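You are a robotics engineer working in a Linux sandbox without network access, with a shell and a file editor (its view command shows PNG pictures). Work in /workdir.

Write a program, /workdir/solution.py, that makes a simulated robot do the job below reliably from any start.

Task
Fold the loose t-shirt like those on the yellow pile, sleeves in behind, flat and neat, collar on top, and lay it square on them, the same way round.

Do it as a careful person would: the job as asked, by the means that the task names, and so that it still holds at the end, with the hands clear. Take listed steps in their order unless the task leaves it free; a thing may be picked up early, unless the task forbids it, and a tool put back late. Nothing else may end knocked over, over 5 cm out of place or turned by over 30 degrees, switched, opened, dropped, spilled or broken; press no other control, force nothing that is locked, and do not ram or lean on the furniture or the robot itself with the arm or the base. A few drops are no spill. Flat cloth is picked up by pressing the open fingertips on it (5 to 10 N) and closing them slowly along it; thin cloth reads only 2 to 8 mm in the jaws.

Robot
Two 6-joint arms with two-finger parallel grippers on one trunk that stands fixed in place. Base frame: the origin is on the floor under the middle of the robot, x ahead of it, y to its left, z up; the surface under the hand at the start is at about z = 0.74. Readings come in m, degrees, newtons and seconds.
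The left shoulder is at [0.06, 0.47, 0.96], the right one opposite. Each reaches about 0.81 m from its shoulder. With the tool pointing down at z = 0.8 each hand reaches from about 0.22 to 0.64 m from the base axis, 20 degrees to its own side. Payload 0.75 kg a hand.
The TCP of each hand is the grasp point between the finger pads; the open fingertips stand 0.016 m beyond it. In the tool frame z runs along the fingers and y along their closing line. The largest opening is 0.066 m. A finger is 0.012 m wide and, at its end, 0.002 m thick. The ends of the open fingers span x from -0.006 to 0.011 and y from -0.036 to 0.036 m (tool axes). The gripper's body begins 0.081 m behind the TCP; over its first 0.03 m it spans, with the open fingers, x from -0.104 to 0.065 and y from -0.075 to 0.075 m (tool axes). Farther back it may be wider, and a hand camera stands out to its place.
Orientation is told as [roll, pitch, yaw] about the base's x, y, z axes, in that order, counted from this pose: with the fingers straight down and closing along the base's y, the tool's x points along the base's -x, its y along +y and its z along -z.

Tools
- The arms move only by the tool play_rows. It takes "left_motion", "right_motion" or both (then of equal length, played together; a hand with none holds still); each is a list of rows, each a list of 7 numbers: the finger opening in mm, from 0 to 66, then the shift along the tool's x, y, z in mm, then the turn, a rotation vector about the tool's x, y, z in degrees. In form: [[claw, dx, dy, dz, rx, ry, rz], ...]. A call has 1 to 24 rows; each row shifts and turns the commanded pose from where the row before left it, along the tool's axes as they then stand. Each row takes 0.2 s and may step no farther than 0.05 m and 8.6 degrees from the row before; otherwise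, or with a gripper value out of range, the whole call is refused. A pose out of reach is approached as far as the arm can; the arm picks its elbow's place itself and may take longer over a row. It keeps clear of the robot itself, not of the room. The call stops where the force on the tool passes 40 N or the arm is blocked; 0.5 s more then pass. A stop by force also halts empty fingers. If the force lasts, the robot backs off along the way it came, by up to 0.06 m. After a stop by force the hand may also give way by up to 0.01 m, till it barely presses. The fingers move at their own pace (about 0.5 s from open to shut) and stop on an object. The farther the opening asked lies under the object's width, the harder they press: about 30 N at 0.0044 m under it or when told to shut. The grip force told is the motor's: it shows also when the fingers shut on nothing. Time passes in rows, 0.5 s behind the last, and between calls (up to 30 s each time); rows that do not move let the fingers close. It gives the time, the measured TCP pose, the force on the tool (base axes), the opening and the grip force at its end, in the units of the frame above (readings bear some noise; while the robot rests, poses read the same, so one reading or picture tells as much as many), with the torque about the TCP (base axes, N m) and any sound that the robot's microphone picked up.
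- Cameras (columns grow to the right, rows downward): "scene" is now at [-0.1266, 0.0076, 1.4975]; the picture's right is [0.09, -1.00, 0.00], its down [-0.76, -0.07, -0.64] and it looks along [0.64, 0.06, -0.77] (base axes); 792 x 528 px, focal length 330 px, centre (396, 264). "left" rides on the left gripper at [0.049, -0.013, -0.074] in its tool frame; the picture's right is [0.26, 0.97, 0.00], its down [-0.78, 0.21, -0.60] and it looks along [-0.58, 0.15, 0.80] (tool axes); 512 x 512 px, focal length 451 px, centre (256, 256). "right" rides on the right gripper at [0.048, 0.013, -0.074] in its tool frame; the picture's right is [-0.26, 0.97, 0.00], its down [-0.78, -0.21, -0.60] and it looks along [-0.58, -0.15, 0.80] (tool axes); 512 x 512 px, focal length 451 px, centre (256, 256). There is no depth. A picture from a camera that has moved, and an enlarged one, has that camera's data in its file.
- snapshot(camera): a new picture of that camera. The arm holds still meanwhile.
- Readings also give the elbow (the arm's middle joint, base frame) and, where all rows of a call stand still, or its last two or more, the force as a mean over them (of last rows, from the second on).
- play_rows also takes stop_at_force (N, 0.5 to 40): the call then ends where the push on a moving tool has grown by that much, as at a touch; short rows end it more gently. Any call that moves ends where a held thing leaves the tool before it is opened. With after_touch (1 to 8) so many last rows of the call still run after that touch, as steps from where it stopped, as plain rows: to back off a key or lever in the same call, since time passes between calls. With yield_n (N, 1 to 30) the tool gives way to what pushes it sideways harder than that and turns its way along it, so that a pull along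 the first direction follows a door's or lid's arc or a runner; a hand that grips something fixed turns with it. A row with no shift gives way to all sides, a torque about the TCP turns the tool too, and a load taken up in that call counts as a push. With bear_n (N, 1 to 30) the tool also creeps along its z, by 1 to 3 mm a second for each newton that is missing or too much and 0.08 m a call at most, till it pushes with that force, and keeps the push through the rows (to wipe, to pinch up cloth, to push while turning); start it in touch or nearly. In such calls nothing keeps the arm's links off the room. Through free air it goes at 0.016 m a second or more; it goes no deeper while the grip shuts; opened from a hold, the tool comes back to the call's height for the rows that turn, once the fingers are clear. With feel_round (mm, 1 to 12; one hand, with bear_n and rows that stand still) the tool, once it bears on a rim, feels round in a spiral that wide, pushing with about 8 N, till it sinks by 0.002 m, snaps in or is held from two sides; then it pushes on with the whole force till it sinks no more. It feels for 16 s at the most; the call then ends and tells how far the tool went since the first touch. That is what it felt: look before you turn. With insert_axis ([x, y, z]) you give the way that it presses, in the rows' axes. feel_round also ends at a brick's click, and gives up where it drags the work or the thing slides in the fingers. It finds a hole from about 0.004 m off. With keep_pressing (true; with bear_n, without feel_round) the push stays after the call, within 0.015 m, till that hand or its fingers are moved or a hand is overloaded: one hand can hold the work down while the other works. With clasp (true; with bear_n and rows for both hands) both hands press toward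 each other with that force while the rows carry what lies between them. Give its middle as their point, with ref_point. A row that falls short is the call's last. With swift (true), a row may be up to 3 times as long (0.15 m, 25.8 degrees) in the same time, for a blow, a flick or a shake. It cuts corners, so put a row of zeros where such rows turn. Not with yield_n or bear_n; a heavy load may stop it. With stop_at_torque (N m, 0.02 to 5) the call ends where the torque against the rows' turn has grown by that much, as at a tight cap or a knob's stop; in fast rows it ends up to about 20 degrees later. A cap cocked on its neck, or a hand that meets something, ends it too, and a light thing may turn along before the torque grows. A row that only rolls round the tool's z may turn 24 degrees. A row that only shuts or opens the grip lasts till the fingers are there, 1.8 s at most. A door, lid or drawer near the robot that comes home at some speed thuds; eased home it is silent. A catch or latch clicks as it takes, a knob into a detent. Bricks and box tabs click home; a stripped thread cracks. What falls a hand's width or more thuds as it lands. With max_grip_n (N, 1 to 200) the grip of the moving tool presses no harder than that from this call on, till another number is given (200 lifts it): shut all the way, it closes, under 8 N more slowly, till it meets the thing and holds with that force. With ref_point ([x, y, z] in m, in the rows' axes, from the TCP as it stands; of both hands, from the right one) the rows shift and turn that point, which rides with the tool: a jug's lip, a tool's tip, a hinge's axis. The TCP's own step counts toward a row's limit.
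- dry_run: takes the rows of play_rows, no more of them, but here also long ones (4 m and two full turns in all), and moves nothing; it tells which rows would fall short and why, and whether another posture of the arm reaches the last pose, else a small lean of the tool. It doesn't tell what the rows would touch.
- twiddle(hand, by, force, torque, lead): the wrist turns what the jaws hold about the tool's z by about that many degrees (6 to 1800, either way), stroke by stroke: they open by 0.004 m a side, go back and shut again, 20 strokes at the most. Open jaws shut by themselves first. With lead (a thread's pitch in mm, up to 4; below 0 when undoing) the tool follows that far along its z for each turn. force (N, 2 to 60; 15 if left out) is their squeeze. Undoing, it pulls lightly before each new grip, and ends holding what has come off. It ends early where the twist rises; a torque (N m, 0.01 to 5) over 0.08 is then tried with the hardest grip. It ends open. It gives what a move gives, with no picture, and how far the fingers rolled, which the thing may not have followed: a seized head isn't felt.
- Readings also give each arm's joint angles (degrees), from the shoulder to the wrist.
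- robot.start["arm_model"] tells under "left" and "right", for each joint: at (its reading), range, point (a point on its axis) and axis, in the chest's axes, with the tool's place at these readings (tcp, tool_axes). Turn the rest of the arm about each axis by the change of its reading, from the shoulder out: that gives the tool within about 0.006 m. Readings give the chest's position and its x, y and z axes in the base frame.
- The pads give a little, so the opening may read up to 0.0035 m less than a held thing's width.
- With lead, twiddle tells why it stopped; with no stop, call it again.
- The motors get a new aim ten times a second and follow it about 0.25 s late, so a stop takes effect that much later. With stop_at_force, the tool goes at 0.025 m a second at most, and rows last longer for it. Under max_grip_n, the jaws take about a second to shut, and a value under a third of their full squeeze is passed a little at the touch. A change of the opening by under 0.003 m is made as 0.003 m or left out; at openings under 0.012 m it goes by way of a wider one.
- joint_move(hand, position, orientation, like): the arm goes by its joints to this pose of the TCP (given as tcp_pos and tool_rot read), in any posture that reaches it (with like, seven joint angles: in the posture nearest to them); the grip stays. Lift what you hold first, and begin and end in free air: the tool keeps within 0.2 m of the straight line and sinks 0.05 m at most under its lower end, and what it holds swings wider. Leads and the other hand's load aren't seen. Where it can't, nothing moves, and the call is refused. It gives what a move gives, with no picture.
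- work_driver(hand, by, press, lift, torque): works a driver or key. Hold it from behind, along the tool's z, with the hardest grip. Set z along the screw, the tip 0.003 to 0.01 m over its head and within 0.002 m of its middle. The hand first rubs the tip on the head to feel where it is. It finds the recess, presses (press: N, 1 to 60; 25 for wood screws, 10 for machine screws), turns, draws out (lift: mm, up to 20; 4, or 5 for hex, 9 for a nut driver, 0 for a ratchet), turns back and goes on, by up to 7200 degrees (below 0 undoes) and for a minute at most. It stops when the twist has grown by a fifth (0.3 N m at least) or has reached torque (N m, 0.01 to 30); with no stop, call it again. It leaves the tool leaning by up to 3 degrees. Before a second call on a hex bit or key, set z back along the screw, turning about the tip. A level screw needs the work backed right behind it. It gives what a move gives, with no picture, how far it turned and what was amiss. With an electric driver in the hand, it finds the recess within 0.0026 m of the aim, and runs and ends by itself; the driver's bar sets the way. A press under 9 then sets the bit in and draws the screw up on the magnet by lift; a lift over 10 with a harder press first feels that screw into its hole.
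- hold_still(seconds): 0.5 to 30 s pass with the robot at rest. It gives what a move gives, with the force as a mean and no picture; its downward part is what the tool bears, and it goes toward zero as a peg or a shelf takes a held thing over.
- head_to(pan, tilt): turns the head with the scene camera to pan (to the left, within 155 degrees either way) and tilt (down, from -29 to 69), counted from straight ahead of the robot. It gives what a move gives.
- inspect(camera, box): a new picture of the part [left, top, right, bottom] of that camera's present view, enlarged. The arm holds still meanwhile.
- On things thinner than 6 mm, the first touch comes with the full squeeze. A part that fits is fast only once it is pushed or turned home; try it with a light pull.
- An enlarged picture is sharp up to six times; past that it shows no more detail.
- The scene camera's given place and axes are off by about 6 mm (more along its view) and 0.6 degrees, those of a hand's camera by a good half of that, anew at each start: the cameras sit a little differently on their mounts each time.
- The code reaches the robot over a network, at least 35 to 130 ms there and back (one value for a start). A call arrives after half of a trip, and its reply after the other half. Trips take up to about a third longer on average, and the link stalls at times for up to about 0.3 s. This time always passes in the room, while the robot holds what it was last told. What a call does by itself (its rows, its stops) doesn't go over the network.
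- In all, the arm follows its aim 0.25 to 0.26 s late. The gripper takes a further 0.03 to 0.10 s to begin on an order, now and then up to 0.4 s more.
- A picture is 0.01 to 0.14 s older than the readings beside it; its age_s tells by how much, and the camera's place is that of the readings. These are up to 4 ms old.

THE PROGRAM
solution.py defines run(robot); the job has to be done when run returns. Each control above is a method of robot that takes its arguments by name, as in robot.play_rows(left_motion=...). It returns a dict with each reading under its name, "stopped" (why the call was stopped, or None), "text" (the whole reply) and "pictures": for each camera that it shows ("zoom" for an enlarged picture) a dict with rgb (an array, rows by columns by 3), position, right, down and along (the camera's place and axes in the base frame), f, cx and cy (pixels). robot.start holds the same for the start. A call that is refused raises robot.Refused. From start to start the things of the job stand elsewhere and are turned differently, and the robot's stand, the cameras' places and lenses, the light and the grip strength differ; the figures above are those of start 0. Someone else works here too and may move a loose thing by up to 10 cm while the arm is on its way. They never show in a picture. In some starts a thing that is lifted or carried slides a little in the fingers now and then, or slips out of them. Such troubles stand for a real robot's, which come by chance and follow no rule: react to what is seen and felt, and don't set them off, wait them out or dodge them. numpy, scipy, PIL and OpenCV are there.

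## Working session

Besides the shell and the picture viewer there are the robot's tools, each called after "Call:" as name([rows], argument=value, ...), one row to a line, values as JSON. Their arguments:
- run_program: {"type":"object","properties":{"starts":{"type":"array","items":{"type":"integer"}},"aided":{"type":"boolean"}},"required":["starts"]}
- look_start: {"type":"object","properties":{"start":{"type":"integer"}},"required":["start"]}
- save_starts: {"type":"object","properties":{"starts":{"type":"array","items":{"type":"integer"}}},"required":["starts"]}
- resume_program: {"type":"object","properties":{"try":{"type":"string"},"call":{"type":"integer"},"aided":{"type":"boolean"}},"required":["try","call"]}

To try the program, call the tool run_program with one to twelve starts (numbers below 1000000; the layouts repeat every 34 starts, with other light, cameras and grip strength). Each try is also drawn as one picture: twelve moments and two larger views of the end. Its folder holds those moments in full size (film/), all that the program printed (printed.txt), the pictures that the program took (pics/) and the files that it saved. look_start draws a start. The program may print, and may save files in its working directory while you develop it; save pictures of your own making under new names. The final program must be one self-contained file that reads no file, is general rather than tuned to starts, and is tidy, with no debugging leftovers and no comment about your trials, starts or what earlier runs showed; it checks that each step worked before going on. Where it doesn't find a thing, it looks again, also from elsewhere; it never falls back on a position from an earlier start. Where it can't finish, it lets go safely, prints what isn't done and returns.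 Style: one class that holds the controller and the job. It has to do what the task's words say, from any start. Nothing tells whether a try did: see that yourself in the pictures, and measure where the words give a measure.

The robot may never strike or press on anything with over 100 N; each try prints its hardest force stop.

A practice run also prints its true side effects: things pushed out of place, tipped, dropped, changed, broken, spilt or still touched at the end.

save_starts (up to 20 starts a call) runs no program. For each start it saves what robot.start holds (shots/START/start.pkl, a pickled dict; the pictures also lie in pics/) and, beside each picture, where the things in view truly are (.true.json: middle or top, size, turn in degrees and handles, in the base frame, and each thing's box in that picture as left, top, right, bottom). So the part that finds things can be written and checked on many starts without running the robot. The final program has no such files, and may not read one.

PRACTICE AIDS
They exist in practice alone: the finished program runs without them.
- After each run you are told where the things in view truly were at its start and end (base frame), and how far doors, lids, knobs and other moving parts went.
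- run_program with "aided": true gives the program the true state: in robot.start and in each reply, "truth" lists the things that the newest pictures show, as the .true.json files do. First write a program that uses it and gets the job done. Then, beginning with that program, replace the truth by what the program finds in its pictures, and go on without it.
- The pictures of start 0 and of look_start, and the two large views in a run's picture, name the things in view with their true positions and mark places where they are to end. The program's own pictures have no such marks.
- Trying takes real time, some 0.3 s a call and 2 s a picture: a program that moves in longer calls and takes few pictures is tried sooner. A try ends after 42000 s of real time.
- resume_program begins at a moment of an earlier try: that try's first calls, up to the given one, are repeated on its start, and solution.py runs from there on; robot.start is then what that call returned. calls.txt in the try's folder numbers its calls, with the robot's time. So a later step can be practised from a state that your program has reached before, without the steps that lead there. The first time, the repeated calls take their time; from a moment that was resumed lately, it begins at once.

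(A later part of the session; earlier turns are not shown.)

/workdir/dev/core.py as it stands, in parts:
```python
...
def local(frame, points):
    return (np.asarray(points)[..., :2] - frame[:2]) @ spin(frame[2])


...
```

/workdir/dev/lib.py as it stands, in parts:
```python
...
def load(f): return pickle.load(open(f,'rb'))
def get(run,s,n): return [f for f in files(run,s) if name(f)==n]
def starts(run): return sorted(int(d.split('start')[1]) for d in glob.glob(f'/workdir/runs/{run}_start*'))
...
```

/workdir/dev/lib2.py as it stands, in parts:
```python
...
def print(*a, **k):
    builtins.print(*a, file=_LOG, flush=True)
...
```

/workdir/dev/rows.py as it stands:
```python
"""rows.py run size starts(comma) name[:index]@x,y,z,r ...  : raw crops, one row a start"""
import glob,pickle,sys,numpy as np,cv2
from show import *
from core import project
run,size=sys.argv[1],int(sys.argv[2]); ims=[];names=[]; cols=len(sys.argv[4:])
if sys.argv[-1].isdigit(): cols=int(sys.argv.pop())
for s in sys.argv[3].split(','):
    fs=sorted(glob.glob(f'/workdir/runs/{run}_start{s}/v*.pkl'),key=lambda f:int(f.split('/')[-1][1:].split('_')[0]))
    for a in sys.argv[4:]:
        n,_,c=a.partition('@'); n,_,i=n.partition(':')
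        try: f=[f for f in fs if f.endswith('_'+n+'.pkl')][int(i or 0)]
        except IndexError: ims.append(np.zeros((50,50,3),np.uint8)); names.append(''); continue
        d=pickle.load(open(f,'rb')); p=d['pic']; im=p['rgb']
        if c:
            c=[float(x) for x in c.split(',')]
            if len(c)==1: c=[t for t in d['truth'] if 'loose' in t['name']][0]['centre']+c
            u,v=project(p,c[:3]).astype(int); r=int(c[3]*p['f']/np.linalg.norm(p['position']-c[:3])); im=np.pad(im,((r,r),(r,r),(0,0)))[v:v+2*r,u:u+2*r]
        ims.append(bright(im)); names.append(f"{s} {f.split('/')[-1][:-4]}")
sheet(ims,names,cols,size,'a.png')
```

View /workdir/view/a.png

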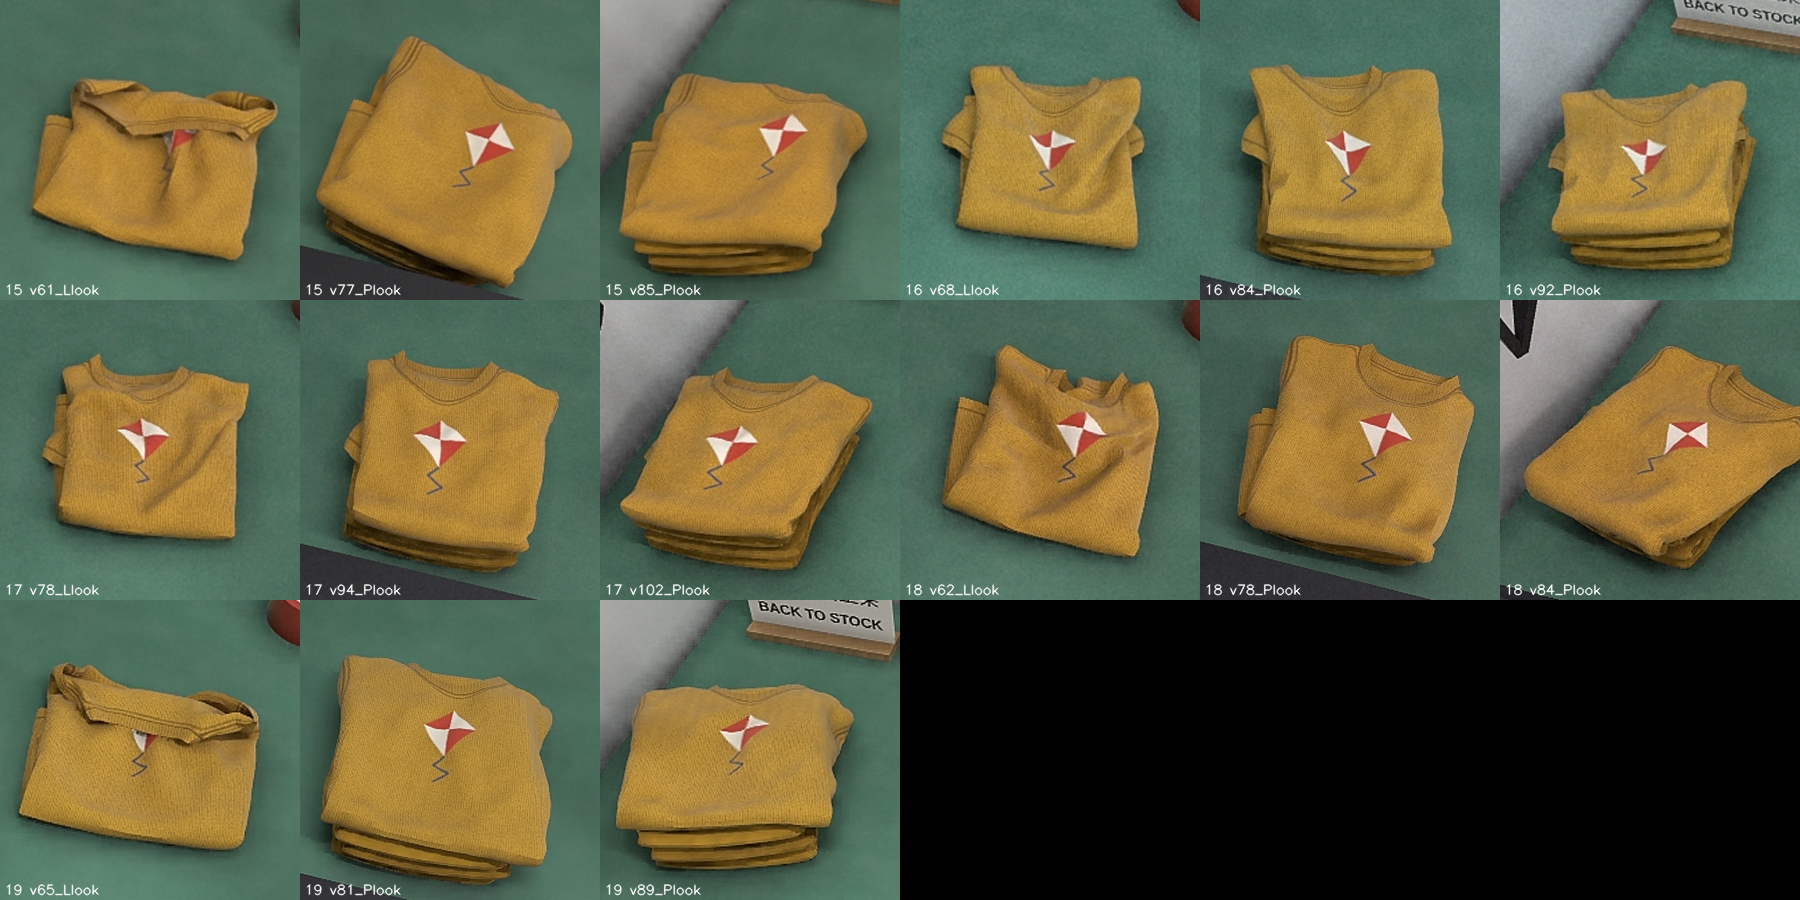

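```bash
cd /workdir/dev; cat lib.py; cat > t17.py <<'E'
from core import *; from lib import *
np.set_printoptions(precision=0,suppress=True,linewidth=250)
run=sys.argv[1]
for s in starts(run):
    out=[]
    def row(tag,f,yaw0):
        T=load(f)['truth']; t=[t for t in T if 'loose' in t['name']]
        if not t: return
        t=t[0]; C=np.array(t['corners'])
        (c,(w,h),a)=cv2.minAreaRect((1000*C[:,:2]).astype(np.float32)); fr=np.r_[t['neck'][:2],(a-yaw0+45)%90-45+yaw0]
        o=1000*local(fr,np.array(t['own_corners'])); 
        out.append(f"{tag} {o[2][0]:.0f},{o[2][1]:.0f} {o[3][0]:.0f},{o[3][1]:.0f}")
    B=get(run,s,'Blook'); H=get(run,s,'Hlook'); F=get(run,s,'Hflipped')
    if B: row('B0',B[0],-90); row('B1',B[-1],-90)
    if H and F: row('H',[h for h in H if h<F[0]][-1],0)
    for i,f in enumerate(F[2::3]): row('F%d'%((s+i)%5),f,0)
    for n in ('Llook','Plook'):
        L=get(run,s,n)
        if L: row(n[0],L[0],0)
    print(s,' | '.join(out))
E
python3 t17.py 011
```

```text
import glob,pickle,sys,numpy as np,cv2
np.set_printoptions(precision=3,suppress=True,linewidth=220)
def files(run,s): return sorted(glob.glob(f'/workdir/runs/{run}_start{s}/v*.pkl'),key=lambda f:int(f.split('/')[-1][1:].split('_')[0]))
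def name(f): return f.split('/')[-1][:-4].split('_',1)[1]
def load(f): return pickle.load(open(f,'rb'))
def get(run,s,n): return [f for f in files(run,s) if name(f)==n]
def starts(run): return sorted(int(d.split('start')[1]) for d in glob.glob(f'/workdir/runs/{run}_start*'))
def top(pic,x0=0.15,x1=0.85,y0=-0.3,y1=0.35,z=0.744,cell=0.001):
    from core import project
    x,y=np.meshgrid(np.arange(x1,x0,-cell),np.arange(y1,y0,-cell),indexing='ij')
    uv=project(pic,np.stack([x,y,np.full_like(x,z)],-1)).astype(np.float32)
    im=cv2.remap(pic['rgb'],uv[...,0],uv[...,1],cv2.INTER_LINEAR)
    def dots(P,c,r=1):
        for p in np.atleast_2d(P): cv2.circle(im,(int((y1-p[1])/cell),int((x1-p[0])/cell)),r,c,-1)
    return im,dots
8 B0 75,56 32,266 | B1 83,40 56,55
9 B0 84,58 30,263 | B1 90,37 94,28 | H 85,35 61,46 | F4 36,-40 44,8 | F0 6,-28 -6,74 | F1 16,-4 -13,80 | F2 9,-80 5,14 | F3 40,-31 50,39 | L -51,-32 -44,39 | P -43,-17 -40,59
10 B0 78,66 30,266 | B1 87,38 86,-41 | H 88,37 85,-45 | F0 9,32 -34,102 | F1 38,-16 -38,88 | F2 37,-41 -11,52 | F3 48,-37 18,81 | F4 33,-52 -5,65 | L 38,-49 -3,66 | P -55,-41 -85,87
11 B0 106,43 89,252 | B1 98,40 101,-42 | H 97,43 95,-45 | F1 -17,21 -46,-1 | F2 -31,-12 -51,-24 | F3 19,-10 7,14 | F4 22,-21 9,64 | F0 -20,11 -41,110 | L -69,12 -90,112 | P -67,10 -90,109
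12 B0 88,39 94,251 | B1 89,22 89,-50 | H 91,24 89,-51 | F2 -28,11 2,-1 | F3 -7,5 12,53 | F4 -36,-15 8,9 | F0 -41,4 -32,63 | F1 -42,9 -24,54 | L -93,-1 -74,44 | P -85,15 -84,63
13 B0 88,39 89,252 | B1 89,38 85,-30 | H 87,39 77,-32 | F3 29,-8 -8,88 | F4 20,-45 -9,56 | F0 -12,-33 -53,138 | F1 8,-18 -57,135 | F2 -5,-63 -42,78 | L -58,-59 -93,81 | P -61,-52 -94,97
14 B0 99,59 86,252 | B1 92,36 95,-60 | H 92,39 94,-57 | F4 15,22 -11,-61 | F0 -16,45 -24,-28 | F1 11,23 -42,-26 | F2 -35,18 -50,-38 | F3 -1,25 -3,-17 | L -97,25 -101,-19 | P -70,10 -80,-26
15 B0 97,45 85,253 | B1 92,43 79,-6 | H 91,42 73,-11 | F0 19,40 50,33 | F1 14,36 21,19 | F2 -6,10 64,33 | F3 29,18 53,49 | F4 14,-3 51,14 | L 10,6 45,21 | P -57,-12 -16,54
16 B0 69,71 28,266 | B1 83,45 88,-55 | H 83,44 86,-54 | F1 8,11 -34,81 | F2 -2,-130 -40,71 | F3 35,-99 13,83 | F4 26,-123 -20,84 | F0 -25,-110 -40,103 | L -68,-104 -92,108 | P -69,-115 -85,100
17 B0 26,-4 184,193 | B1 39,11 98,-49 | H 40,11 96,-50 | F2 23,-5 -54,72 | F3 68,-14 -6,86 | F4 40,-5 -31,64 | F0 20,2 -59,93 | F1 33,-8 -63,93 | L -26,-8 -122,94 | P -27,-18 -115,89
18 B0 98,56 92,251 | B1 88,57 78,-8 | H 87,57 76,-16 | F3 10,59 48,5 | F4 3,33 43,-1 | F0 -25,46 24,15 | F1 -33,30 6,9 | F2 -32,7 27,-2 | L -108,-3 -52,-13 | P -82,37 -45,33
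19 B0 62,26 41,264 | B1 66,12 80,-12 | H 66,13 77,-16 | F4 60,-12 69,1 | F0 37,-8 41,18 | F1 48,-16 36,17 | F2 25,-17 44,-5 | F3 54,-13 63,4 | L 57,-15 66,-7 | P -35,-40 -32,29
```

```bash
cd /workdir/dev; python3 rows.py 011 260 9,10,11,12,13 Hheld:0@0.45,0,0.82,0.24 Hflipped:0@0.55,0,0.8,0.2 Hflipped:1@0.58,0,0.78,0.18 Hflipped:2@0.6,0,0.76,0.17 Hflipped:5@0.6,0,0.76,0.17 Hflipped:8@0.6,0,0.76,0.17 Hflipped:14@0.6,0,0.76,0.17 7 && echo ok
```

```text
ok
```

View /workdir/view/a.png

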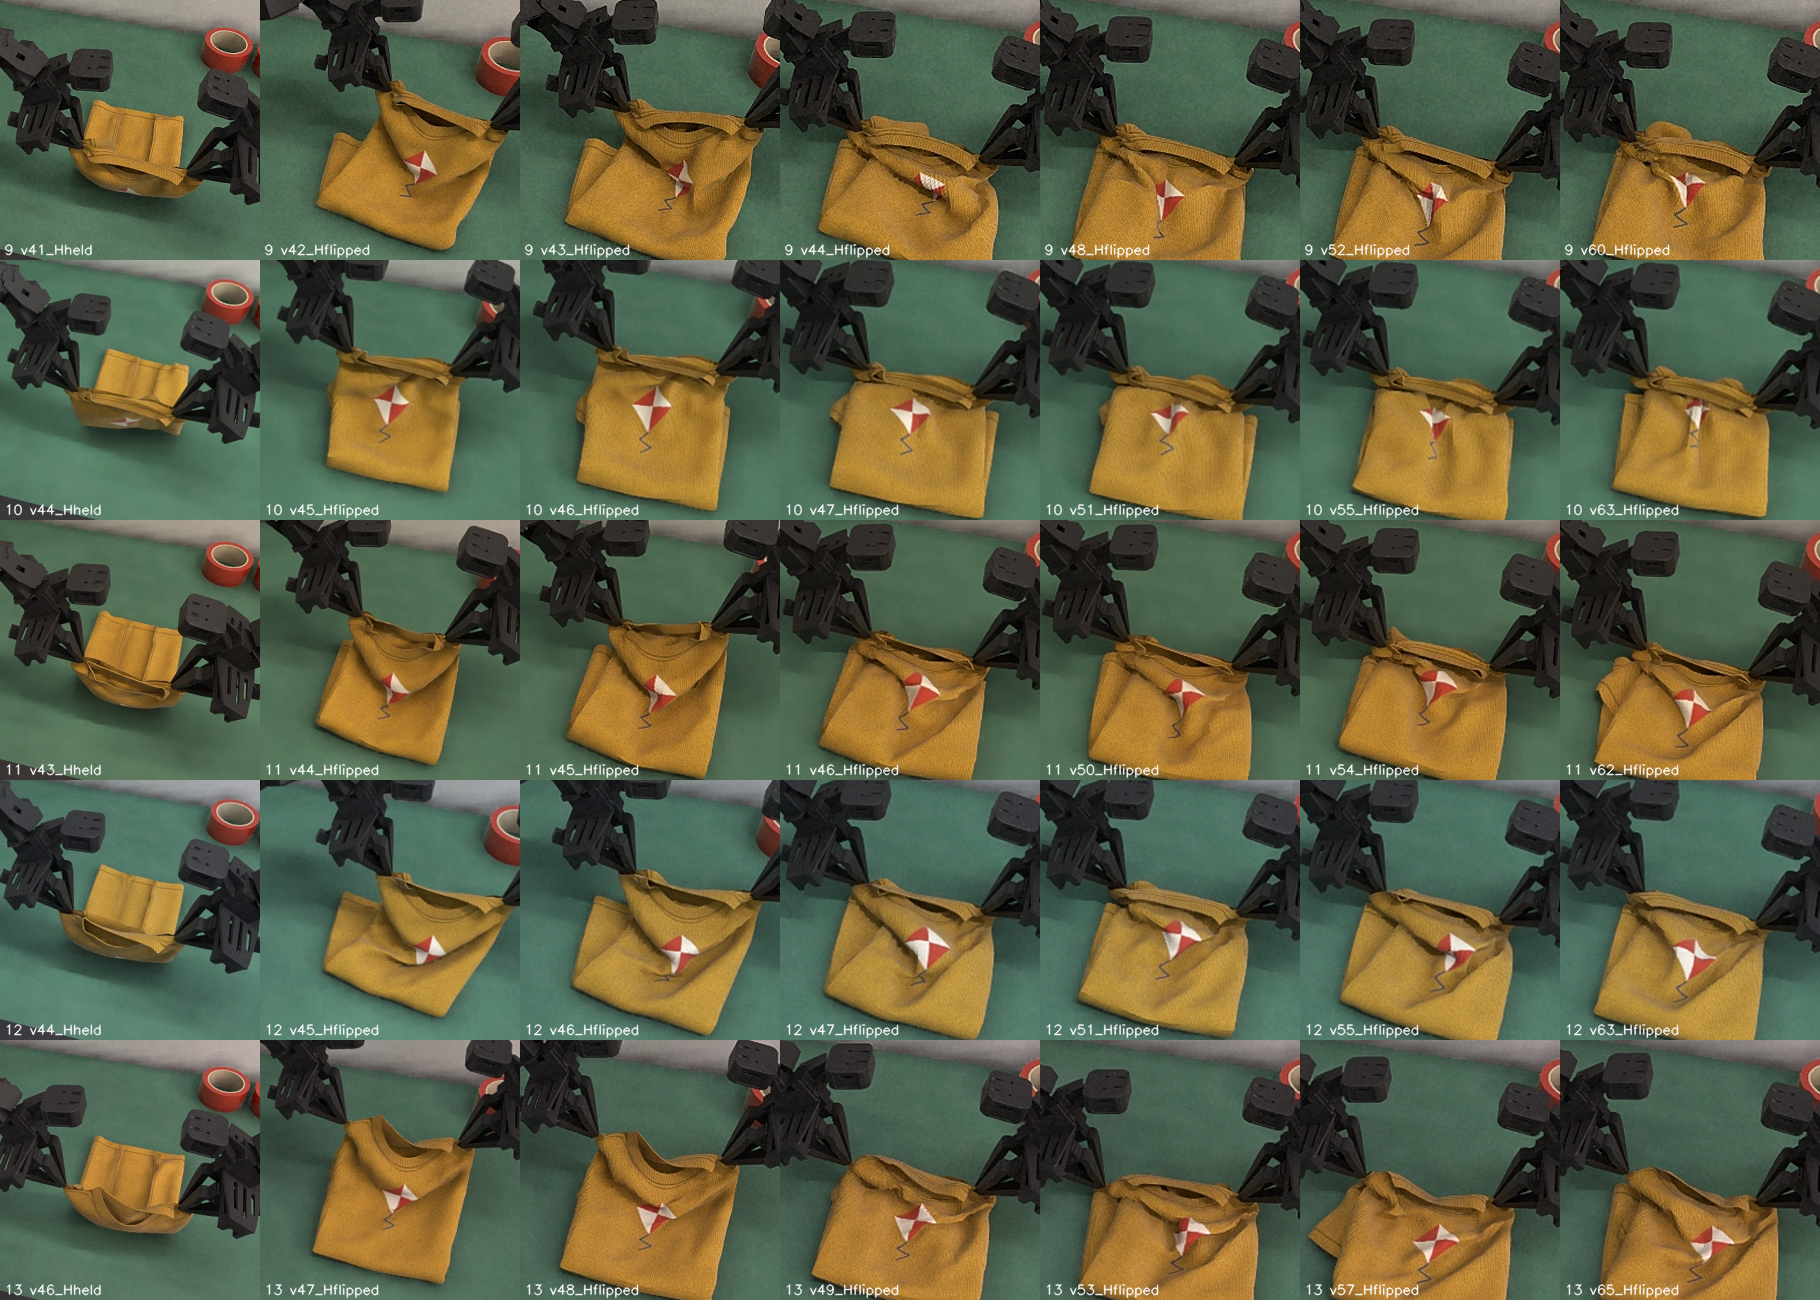

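```bash
cd /workdir; for r in 001 002 003 004 005 006 007 008 009 010 011; do n=$(ls -d runs/${r}_* 2>/dev/null | wc -l); f=$(ls runs/${r}_*/log.txt 2>/dev/null | head -1); echo $r n=$n $( [ -n "$f" ] && grep -E "^==" $f | tail -1); done; grep -E "^==|####" runs/011_start14/log.txt | awk '/####/{print; getline; print}'; nproc; head -5 runs/011_start14/calls.txt
```

```text
001 n=0
002 n=1
003 n=4
004 n=6
005 n=10
006 n=12
007 n=12 == v13 nearer call=28 t=57 real=1118
008 n=12 == v39 fetched call=83 t=168 real=3236
009 n=12 == v52 pushed call=111 t=229 real=4584
010 n=12 == v66 Plook call=163 t=230 real=5520
011 n=12 == v89 Plook call=184 t=290 real=5786
#### step fold_first_side
== v01 Alook call=4 t=2 real=9
#### step fold_second_side
== v20 Blook call=41 t=63 real=1194
#### step fold_in_half
== v35 Hlook call=69 t=98 real=1865
#### step lay_on_pile
== v70 Llook call=137 t=196 real=4335
#### step put_pile_back
== v86 Plook call=179 t=252 real=5297
2
1 2.2 s play_rows
2 3.5 s head_to
3 3.7 s snapshot
4 3.8 s inspect
5 7.2 s play_rows
```

```bash
cd /workdir/dev; grep -v -E "truth|piles|  #|^pile|^==|^moved [0-9] " ../runs/011_start8/log.txt | cut -c1-150 | tr '\n' ';'; echo; echo;  grep -v -E "truth|piles|  #|^pile|^==|^moved [0-9] " ../runs/011_start17/log.txt | cut -c1-150 | head -50| tr '\n' ';'; python3 rows.py 011 300 8,17,19,15 Alook:1@0.33 Aheld:-1@0.3 Blook:0@0.3 Bheld:0@0.3 Hlook:0@0.3 Hlook:1@0.3 6 && echo ok
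```

```text
start 8 [(0, 0, 2.5), (0.03, 0.045, 1.6), (0, 0, 1), (0.036, 0, 1), (0, 0.06, 1)] ((0.48, -0.03, 40), (0.57, 0.1, 118));#### step fold_first_side;bring [ -0.285   0.234 -85.5  ];track [-0.003  0.002] -2.2 0.99;bring [0.009 0.039 2.25 ];aim left False 82 [  6.  -11.8] [  6.  -11.8] -4.5 1.0;aim right False 55 [ 16.7 -25.5] [ 16.7 -25.5] -1.5 1.0;rest 230 [-16.1 -12. ] 3.0 220 0.38;excess [3.1 9.7];rest 202 [-16.2 -12.3] 3.0 218 0.38;excess [3.1 2.7];rest 232 [-16.  -12.1] 3.0 220 0.38;excess [ 3.3 -0.7];rest 232 [-16.  -12.2] 3.0 214 0.38;excess [ 3.1 -1.1];rest 239 [-16.3 -12.2] 3.0 221 0.38;excess [ 1.603 -1.923];widest 0.12043274865683898;#### step fold_second_side;track [0.003 0.   ] -1.1 1.0;bring [ 0.187 -0.     3.39 ];track [ 0.001 -0.001] 0.0 1.0;bring [ 0.012 -0.004  0.   ];aim left False 74 [11.5  0.8] [ 17.5 -11. ] -6.0 1.0;aim right False 56 [0.5 2. ] [ 17.2 -23.5] 0.8 0.98;excess None;widest 0.14316637310456856;#### step fold_in_half;folded [  0.367   0.032 -90.924] [-208.9  108.7 -215.2 -109.   216.7  -93.7  207.4   94. ];bring [ -0.119   0.015 -90.924];folded [ 0.475 -0.008 -8.321] [-207.9  108.2 -211.7 -108.3  209.8  -91.5  209.9   91.6];bring [-0.01  -0.025 -8.321];folded [ 0.475 -0.005 -8.099] [-208.5  107.3 -212.9 -107.4  212.9  -91.6  208.5   91.7];bring [-0.01  -0.022 -8.099];folded [ 0.474 -0.004 -8.297] [-208.9  107.3 -212.2 -107.4  213.   -91.2  208.1   91.4];bring [-0.012 -0.022 -8.297];SETBACK the shirt does not slide to where the hands can work on it;folded [ 0.474 -0.004 -8.293] [-209.2  107.3 -211.9 -107.5  212.8  -91.2  208.2   91.4];bring [-0.012 -0.022 -8.293];folded [ 0.472 -0.001 -9.241] [-210.2  107.3 -212.1 -107.4  213.6  -91.1  208.7   91.2];bring [-0.014 -0.018 -9.241];folded [ 0.474  0.001 -7.723] [-208.   107.4 -213.  -107.6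  213.9  -90.8  207.    91. ];bring [-0.012 -0.016 -7.723];folded [ 0.474  0.001 -7.494] [-208.9  107.5 -211.3 -107.7  214.   -91.2  206.3   91.4];bring [-0.012 -0.017 -7.494];SETBACK the shirt does not slide to where the hands can work on it;folded [ 0.474  0.001 -7.453] [-208.6  107.5 -211.6 -107.7  213.7  -91.1  206.6   91.3];bring [-0.012 -0.017 -7.453];folded [ 0.473 -0.    -7.281] [-209.4  107.7 -210.8 -107.9  214.1  -90.8  206.1   91. ];bring [-0.013 -0.017 -7.281];folded [ 0.473  0.003 -7.925] [-209.1  106.9 -212.1 -107.1  214.1  -91.3  207.1   91.5];bring [-0.013 -0.015 -7.925];folded [ 0.473  0.001 -7.195] [-209.2  107.8 -210.3 -108.   212.5  -91.   207.    91.1];bring [-0.013 -0.017 -7.195];SETBACK the shirt does not slide to where the hands can work on it;folded [ 0.473  0.001 -7.189] [-209.3  107.8 -210.  -107.9  212.6  -91.   206.7   91.1];bring [-0.013 -0.017 -7.189];folded [ 0.473  0.004 -7.508] [-209.1  107.1 -212.9 -107.2  213.   -90.9  209.    91.1];bring [-0.013 -0.014 -7.508];folded [ 0.472  0.005 -6.826] [-209.6  107.3 -212.5 -107.5  213.6  -90.9  208.5   91.1];bring [-0.013 -0.012 -6.826];folded [ 0.473  0.005 -6.62 ] [-209.7  107.5 -211.1 -107.6  212.7  -91.   208.1   91.1];bring [-0.013 -0.013 -6.62 ];SETBACK the shirt does not slide to where the hands can work on it;#### step put_pile_back;

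start 17 [(0, 0.06, 1), (0, 0, 2.5), (0.03, 0.045, 1.6), (0, 0, 1), (0.036, 0, 1)] ((0.49, -0.02, 45), (0.55, 0.04, 115));#### step fold_first_side;bring [ -0.279   0.224 -84.25 ];track [-0.006 -0.006] -4.5 0.65;bring [0.033 0.024 4.5  ];track [0.011 0.015] 6.8 0.65;bring [-0.039 -0.008 -6.75 ];track [-0.013 -0.012] -9.0 0.59;bring [0.054 0.03  9.   ];SETBACK the shirt does not slide to where the hands can work on it;track [-0.011 -0.014] 0.0 0.59;bring [0.054 0.03  9.   ];track [-0.018 -0.018] -6.0 0.59;bring [0.028 0.021 6.   ];track [-0.02  -0.022] -4.1 0.56;bring [0.017 0.014 4.14 ];aim left False 93 [ -2.2 -11. ] [ -2.2 -11. ] 8.6 1.0;aim right False 63 [ -2.7 -15.5] [ -2.7 -15.5] -8.2 1.0;rest 256 [-0.98  0.72] 1.1 232 0.38;excess [19.  19.1];rest 295 [-1.5  -2.64] 2.2 216 0.38;excess [ 7.9 11.3];rest 371 [-1.51 -2.74] 2.2 222 0.38;excess [-0.6  5.1];rest 383 [-1.5  -2.14] 1.9 219 0.38;excess [-1.186 -2.47 ];widest 0.0998874279775028;#### step fold_second_side;track [ 0.005 -0.024] -6.0 0.32;bring [ 0.199 -0.024 10.14 ];track [0.011 0.014] 12.4 0.66;bring [ -0.037  -0.018 -12.36 ];track [0.011 0.011] 0.8 0.68;bring [-0.    -0.005 -0.75 ];aim left False 75 [9.4 2. ] [ 7.2 -9. ] 8.2 1.0;aim right False 69 [ 0.25 -1.64] [ -2.5 -17.2] -6.0 1.0;rest 374 [15.7 -4.9] -1.1 138 0.31;excess [30.5 10.4];rest 368 [ 9.6 -6. ] -3.8 148 0.31;excess [16.9 17. ];rest 374 [ 0.5 -5.3] -6.4 154 0.31;excess [10.1  6.9];rest 340 [-5. -5.] -7.9 180 0.31;excess [4.2 5.2];rest 317 [-12.3  -2.8] -12.4 192 0.38;excess [-6.5 18.8];widest 0.1143207899426903;#### step fold_in_half;folded [   0.337    0.046 -100.621] [-210.9   92.8 -212.4  -92.4  202.4  -74.5  220.9   74.2];bring [  -0.163    0.033 -100.621];ok
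```

View /workdir/view/a.png

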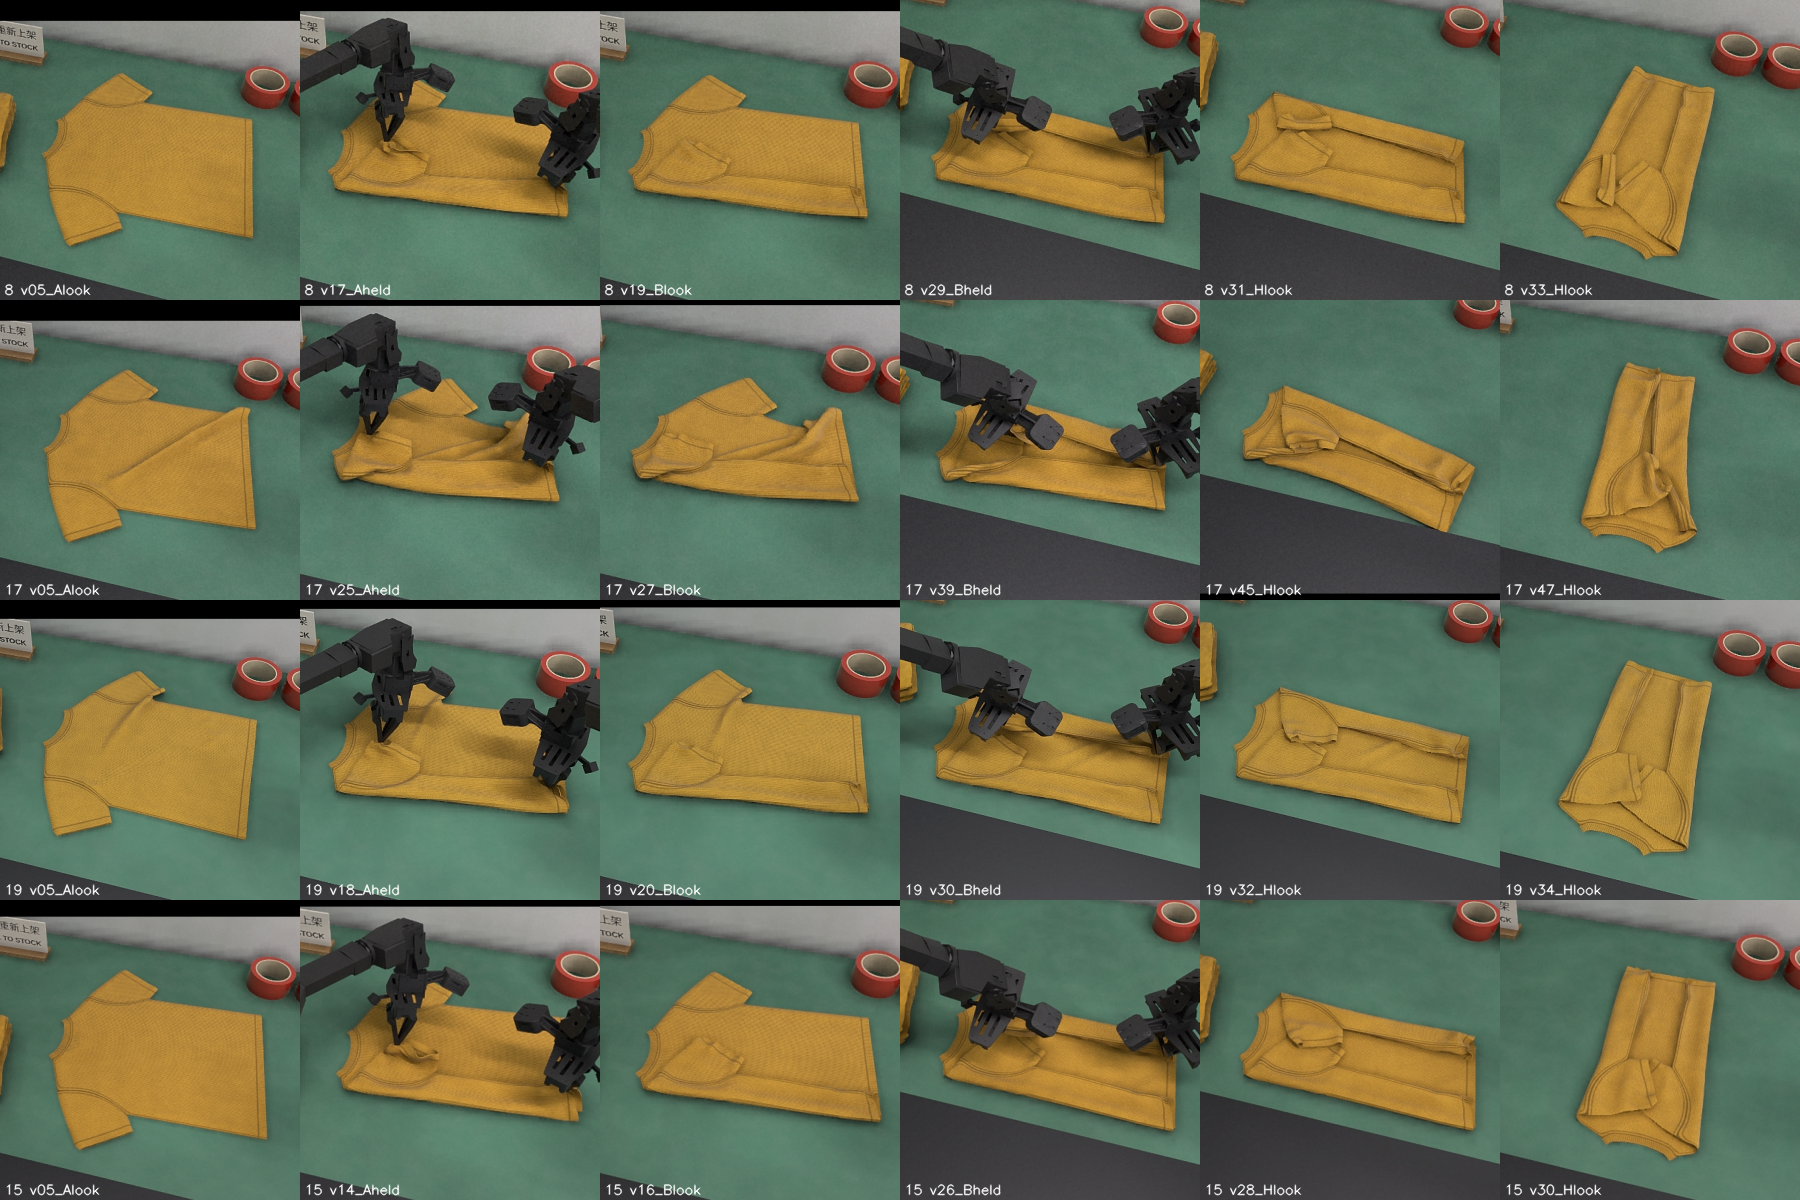

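```bash
cd /workdir/dev; python3 rows.py 011 300 8,10,12,14,16,18,9,11,13,15,17,19 Alook:1@0.3 Hlook:0@0.26 6 && echo ok; for s in 8 10 12 14 16 18 9 11 13 15 17 19; do echo $s $(sed '/fold_second/q' ../runs/011_start$s/log.txt | grep -E "^bring|^track" | tail -n +2| cut -c1-60 | tr '\n' ';'); done
```

```text
ok
8 track [-0.003 0.002] -2.2 0.99;bring [0.009 0.039 2.25 ];
10 track [-0.001 0.002] -0.8 1.0;bring [0.014 0.001 0.75 ];
12 track [0. 0.002] -3.0 1.0;bring [0.01 0.005 3. ];
14 track [-0. 0.001] -3.8 1.0;bring [ 0.025 -0.005 3.75 ];track [0.001 0.006] 1.1 0.93;bring [-0.01 -0.001 -1.14 ];
16 track [-0.002 -0. ] 1.5 1.0;bring [-0.009 0.012 -1.5 ];
18 track [-0.005 -0.002] 0.0 0.95;bring [0.002 0.005 0. ];
9 track [0.004 0.001] -2.6 0.92;bring [-0.011 0.017 2.64 ];
11 track [-0.001 0.002] -4.5 1.0;bring [ 0.02 -0.002 4.5 ];track [-0.001 0.001] -0.8 1.0;bring [0. 0.002 0.75 ];
13 track [0.003 0.001] 0.0 0.98;bring [-0.021 0.024 0. ];track [0.002 0.001] -1.5 1.0;bring [0.003 0.007 1.5 ];
15 track [-0.001 0.001] -2.2 1.0;bring [0.001 0.007 2.25 ];
17 track [-0.006 -0.006] -4.5 0.65;bring [0.033 0.024 4.5 ];track [0.011 0.015] 6.8 0.65;bring [-0.039 -0.008 -6.75 ];track [-0.013 -0.012] -9.0 0.59;bring [0.054 0.03 9. ];track [-0.011 -0.014] 0.0 0.59;bring [0.054 0.03 9. ];track [-0.018 -0.018] -6.0 0.59;bring [0.028 0.021 6. ];track [-0.02 -0.022] -4.1 0.56;bring [0.017 0.014 4.14 ];
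19 track [0.001 0.005] 6.0 0.72;bring [-0.019 0.009 -6. ];track [ 0.005 -0.004] -5.6 0.7;bring [0.02 0.015 5.64 ];
```

View /workdir/view/a.png

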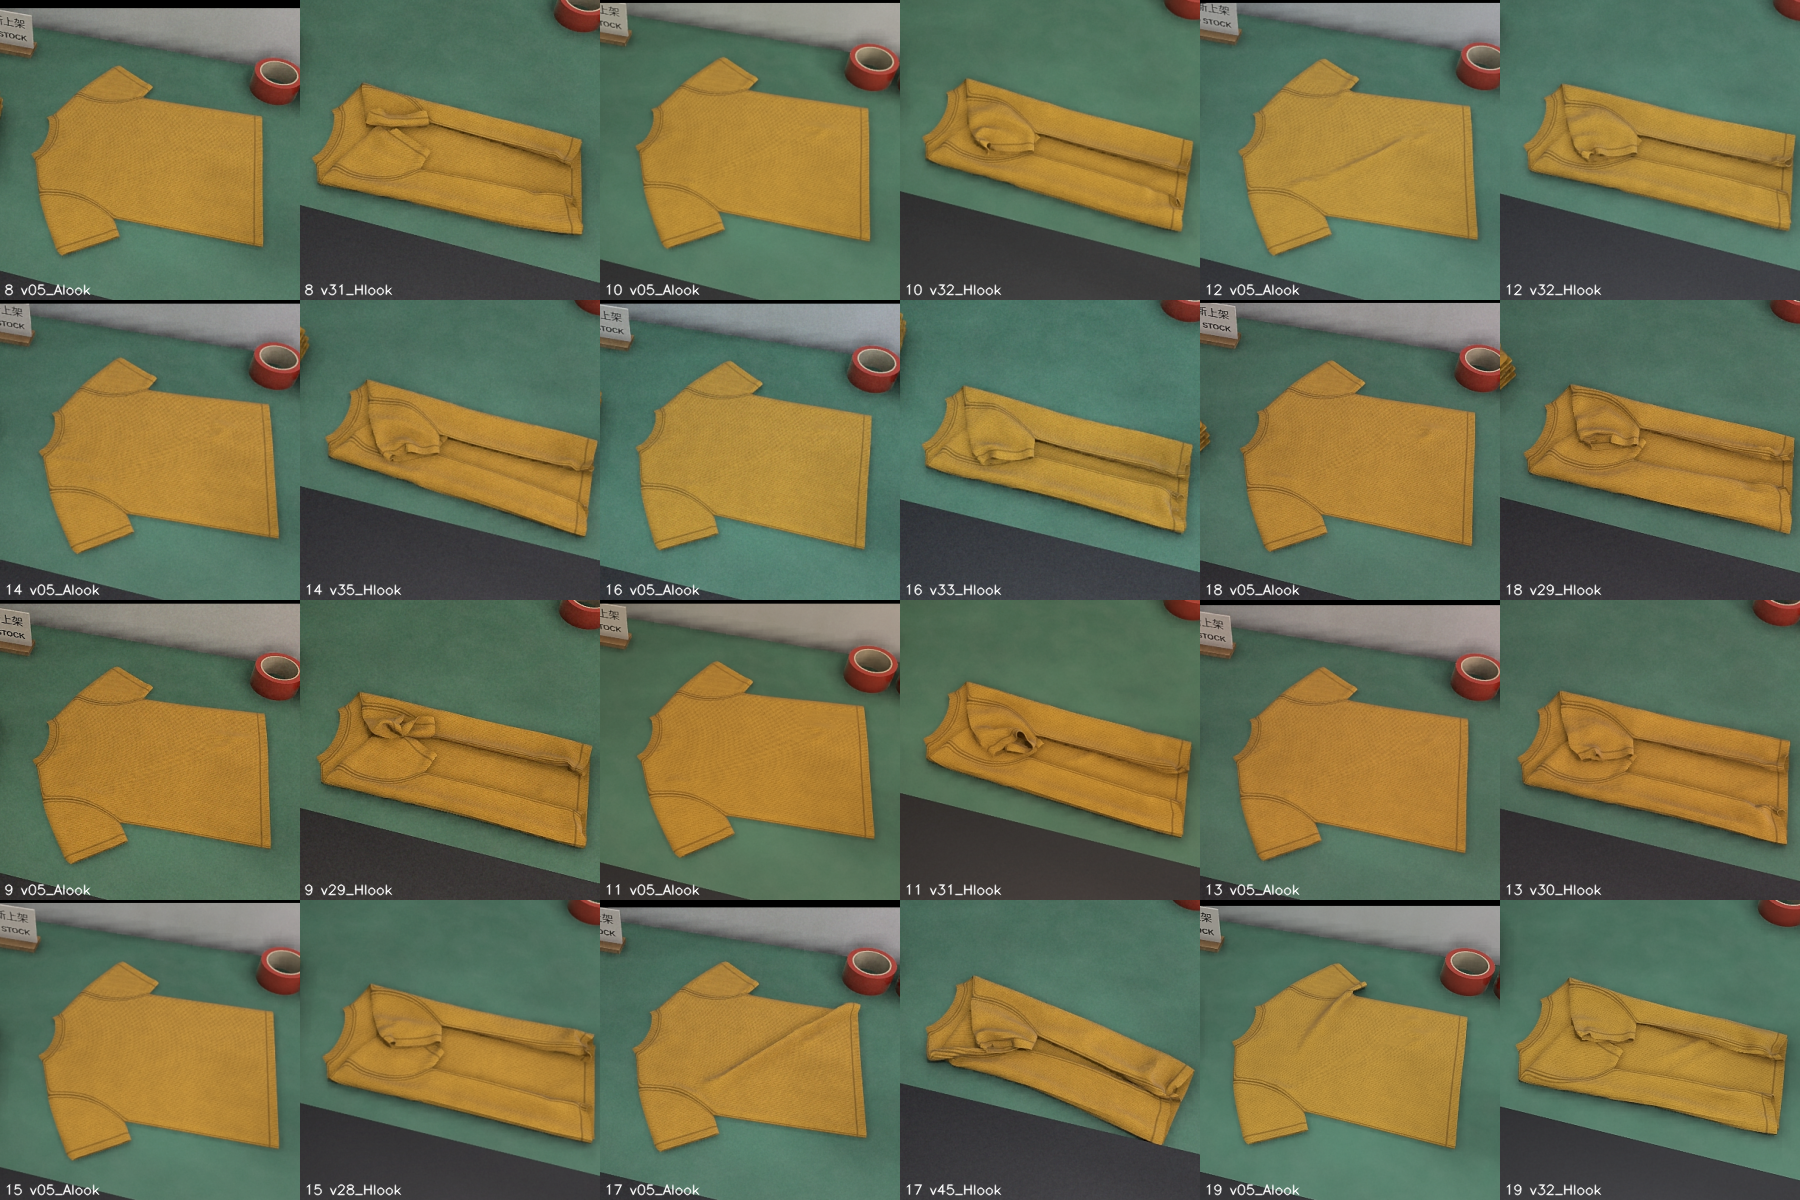

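```bash
cd /workdir/dev; python3 rows.py 011 300 8,10,14,9 Apinched_left:0 Bpinched_left:0 Aheld:-1@0.53,0.15,0.76,0.11 Bheld:0@0.35,0.15,0.76,0.11 Bheld:-1@0.35,0.15,0.76,0.11 Hlook:0@0.35,0.15,0.76,0.11 6 && echo ok; for s in 8 10 14 9; do grep -B3 -m1 Aheld ../runs/011_start$s/log.txt | grep "#" | cut -c1-200;  grep -B3 -m1 Bheld ../runs/011_start$s/log.txt | grep "#"| cut -c1-200; done
```

```text
ok
  #17 n=5 l:[0.29  0.154 0.741] e=[ 6 -3  8] F=[ 1 -1  5] g=38.0 r:[ 0.398 -0.173  0.741] e=[3 5 8] F=[1 2 2] g=37.0 
  #20 n=8 l:[0.291 0.152 0.741] e=[ 7 -5  9] F=[ 1  0 11] g=2.3 r:[ 0.4   -0.172  0.741] e=[5 5 9] F=[0 1 9] g=2.9 
  #23 n=14 l:[0.502 0.158 0.778] e=[ 1 -2  2] F=[-10   7   1] g=2.3 r:[ 0.482 -0.168  0.769] e=[-3  1  4] F=[-7 -4  1] g=2.7 
  #47 n=5 l:[0.597 0.151 0.743] e=[ 2 -2  7] F=[-6  5  9] g=37.4 r:[ 0.514 -0.178  0.742] e=[5 4 8] F=[3 1 4] g=36.7 
  #50 n=8 l:[0.599 0.149 0.742] e=[ 4 -4 11] F=[-6  3  8] g=2.5 r:[ 0.514 -0.175  0.742] e=[ 4  7 10] F=[-1  0  9] g=2.7 
  #53 n=14 l:[0.392 0.147 0.782] e=[ 4 -3  6] F=[ 0 -2  3] g=2.1 r:[ 0.424 -0.175  0.759] e=[ 1  0 -6] F=[ 5  4 -2] g=2.7 
  #17 n=5 l:[0.284 0.137 0.743] e=[ 6 -4  9] F=[ 1 -2  8] g=37.9 r:[ 0.388 -0.179  0.742] e=[4 5 9] F=[0 0 5] g=38.2 
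  #20 n=8 l:[0.286 0.136 0.743] e=[ 7 -5  9] F=[ 0  0 10] g=2.7 r:[ 0.388 -0.179  0.741] e=[4 5 9] F=[ 0 -2  8] g=3.4 
  #23 n=14 l:[0.503 0.139 0.78 ] e=[1 0 4] F=[-3  1  1] g=2.7 r:[ 0.462 -0.177  0.767] e=[-3  2  2] F=[-5 -4  2] g=3.2 
  #43 n=5 l:[0.594 0.149 0.744] e=[ 3 -3  9] F=[4 0 8] g=39.1 r:[ 0.5   -0.174  0.741] e=[2 4 7] F=[2 1 6] g=38.2 
  #46 n=9 l:[0.597 0.147 0.745] e=[ 5 -5 13] F=[-2  1  9] g=2.7 r:[ 0.502 -0.173  0.741] e=[ 4  5 11] F=[0 1 9] g=2.5 
  #49 n=14 l:[0.386 0.15  0.782] e=[ 5 -2  6] F=[1 0 2] g=2.5 r:[ 0.41  -0.171  0.758] e=[-1 -1 -7] F=[ 5  5 -2] g=2.4 
  #25 n=8 l:[0.268 0.156 0.741] e=[ 5 -4  9] F=[-1  1  5] g=23.3 r:[ 0.37  -0.175  0.74 ] e=[3 5 8] F=[-1 -2  3] g=23.0 ['stopped in row 4 (right hand): the held thing left the tool; the commanded pos
  #26 n=5 l:[0.273 0.151 0.741] e=[ 5 -5  9] F=[ 0  0 15] g=2.6 r:[ 0.373 -0.172  0.74 ] e=[3 3 9] F=[-2 -2 10] g=3.1 
  #29 n=14 l:[0.493 0.145 0.778] e=[-1 -1  2] F=[-4  3  1] g=2.4 r:[ 0.433 -0.174  0.77 ] e=[-3 -1  5] F=[-5 -3  1] g=2.9 
  #51 n=5 l:[0.597 0.152 0.748] e=[ 3 -4 13] F=[ 5 -2 12] g=37.2 r:[ 0.497 -0.17   0.741] e=[2 2 7] F=[-1 -1  3] g=38.9 
  #54 n=8 l:[0.597 0.15  0.748] e=[ 3 -6 12] F=[ 5 -3 13] g=2.4 r:[ 0.497 -0.166  0.741] e=[ 2  6 10] F=[-3  0  8] g=2.4 
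  #57 n=14 l:[0.374 0.152 0.781] e=[ 4 -2  5] F=[ 1 -2  2] g=2.4 r:[ 0.399 -0.165  0.759] e=[-3 -1 -6] F=[ 4  3 -1] g=2.4 
  #17 n=5 l:[0.281 0.148 0.741] e=[ 3 -5  8] F=[ 0  0 10] g=38.1 r:[ 0.39  -0.175  0.741] e=[2 7 8] F=[1 2 3] g=36.7 
  #20 n=8 l:[0.285 0.147 0.742] e=[ 6 -6 10] F=[-1  2 14] g=2.4 r:[ 0.391 -0.174  0.742] e=[4 7 9] F=[ 0 -1  8] g=2.7 
  #23 n=14 l:[0.486 0.154 0.778] e=[-3 -2  2] F=[-7  4  2] g=2.4 r:[ 0.449 -0.169  0.769] e=[-3  2  4] F=[-6 -4  0] g=2.7 
  #43 n=5 l:[0.589 0.152 0.742] e=[ 3 -4  7] F=[0 0 3] g=36.5 r:[ 0.504 -0.182  0.741] e=[3 4 7] F=[ 0 -2  8] g=37.5 
  #46 n=8 l:[0.589 0.147 0.742] e=[ 4 -8 12] F=[-8  3  7] g=2.2 r:[ 0.503 -0.178  0.741] e=[ 2  7 10] F=[ 0  2 12] g=2.4 
  #49 n=14 l:[0.38  0.143 0.784] e=[ 3 -4  8] F=[ 0 -1  2] g=2.2 r:[ 0.407 -0.177  0.76 ] e=[-2  1 -5] F=[ 5  4 -2] g=2.4 
```

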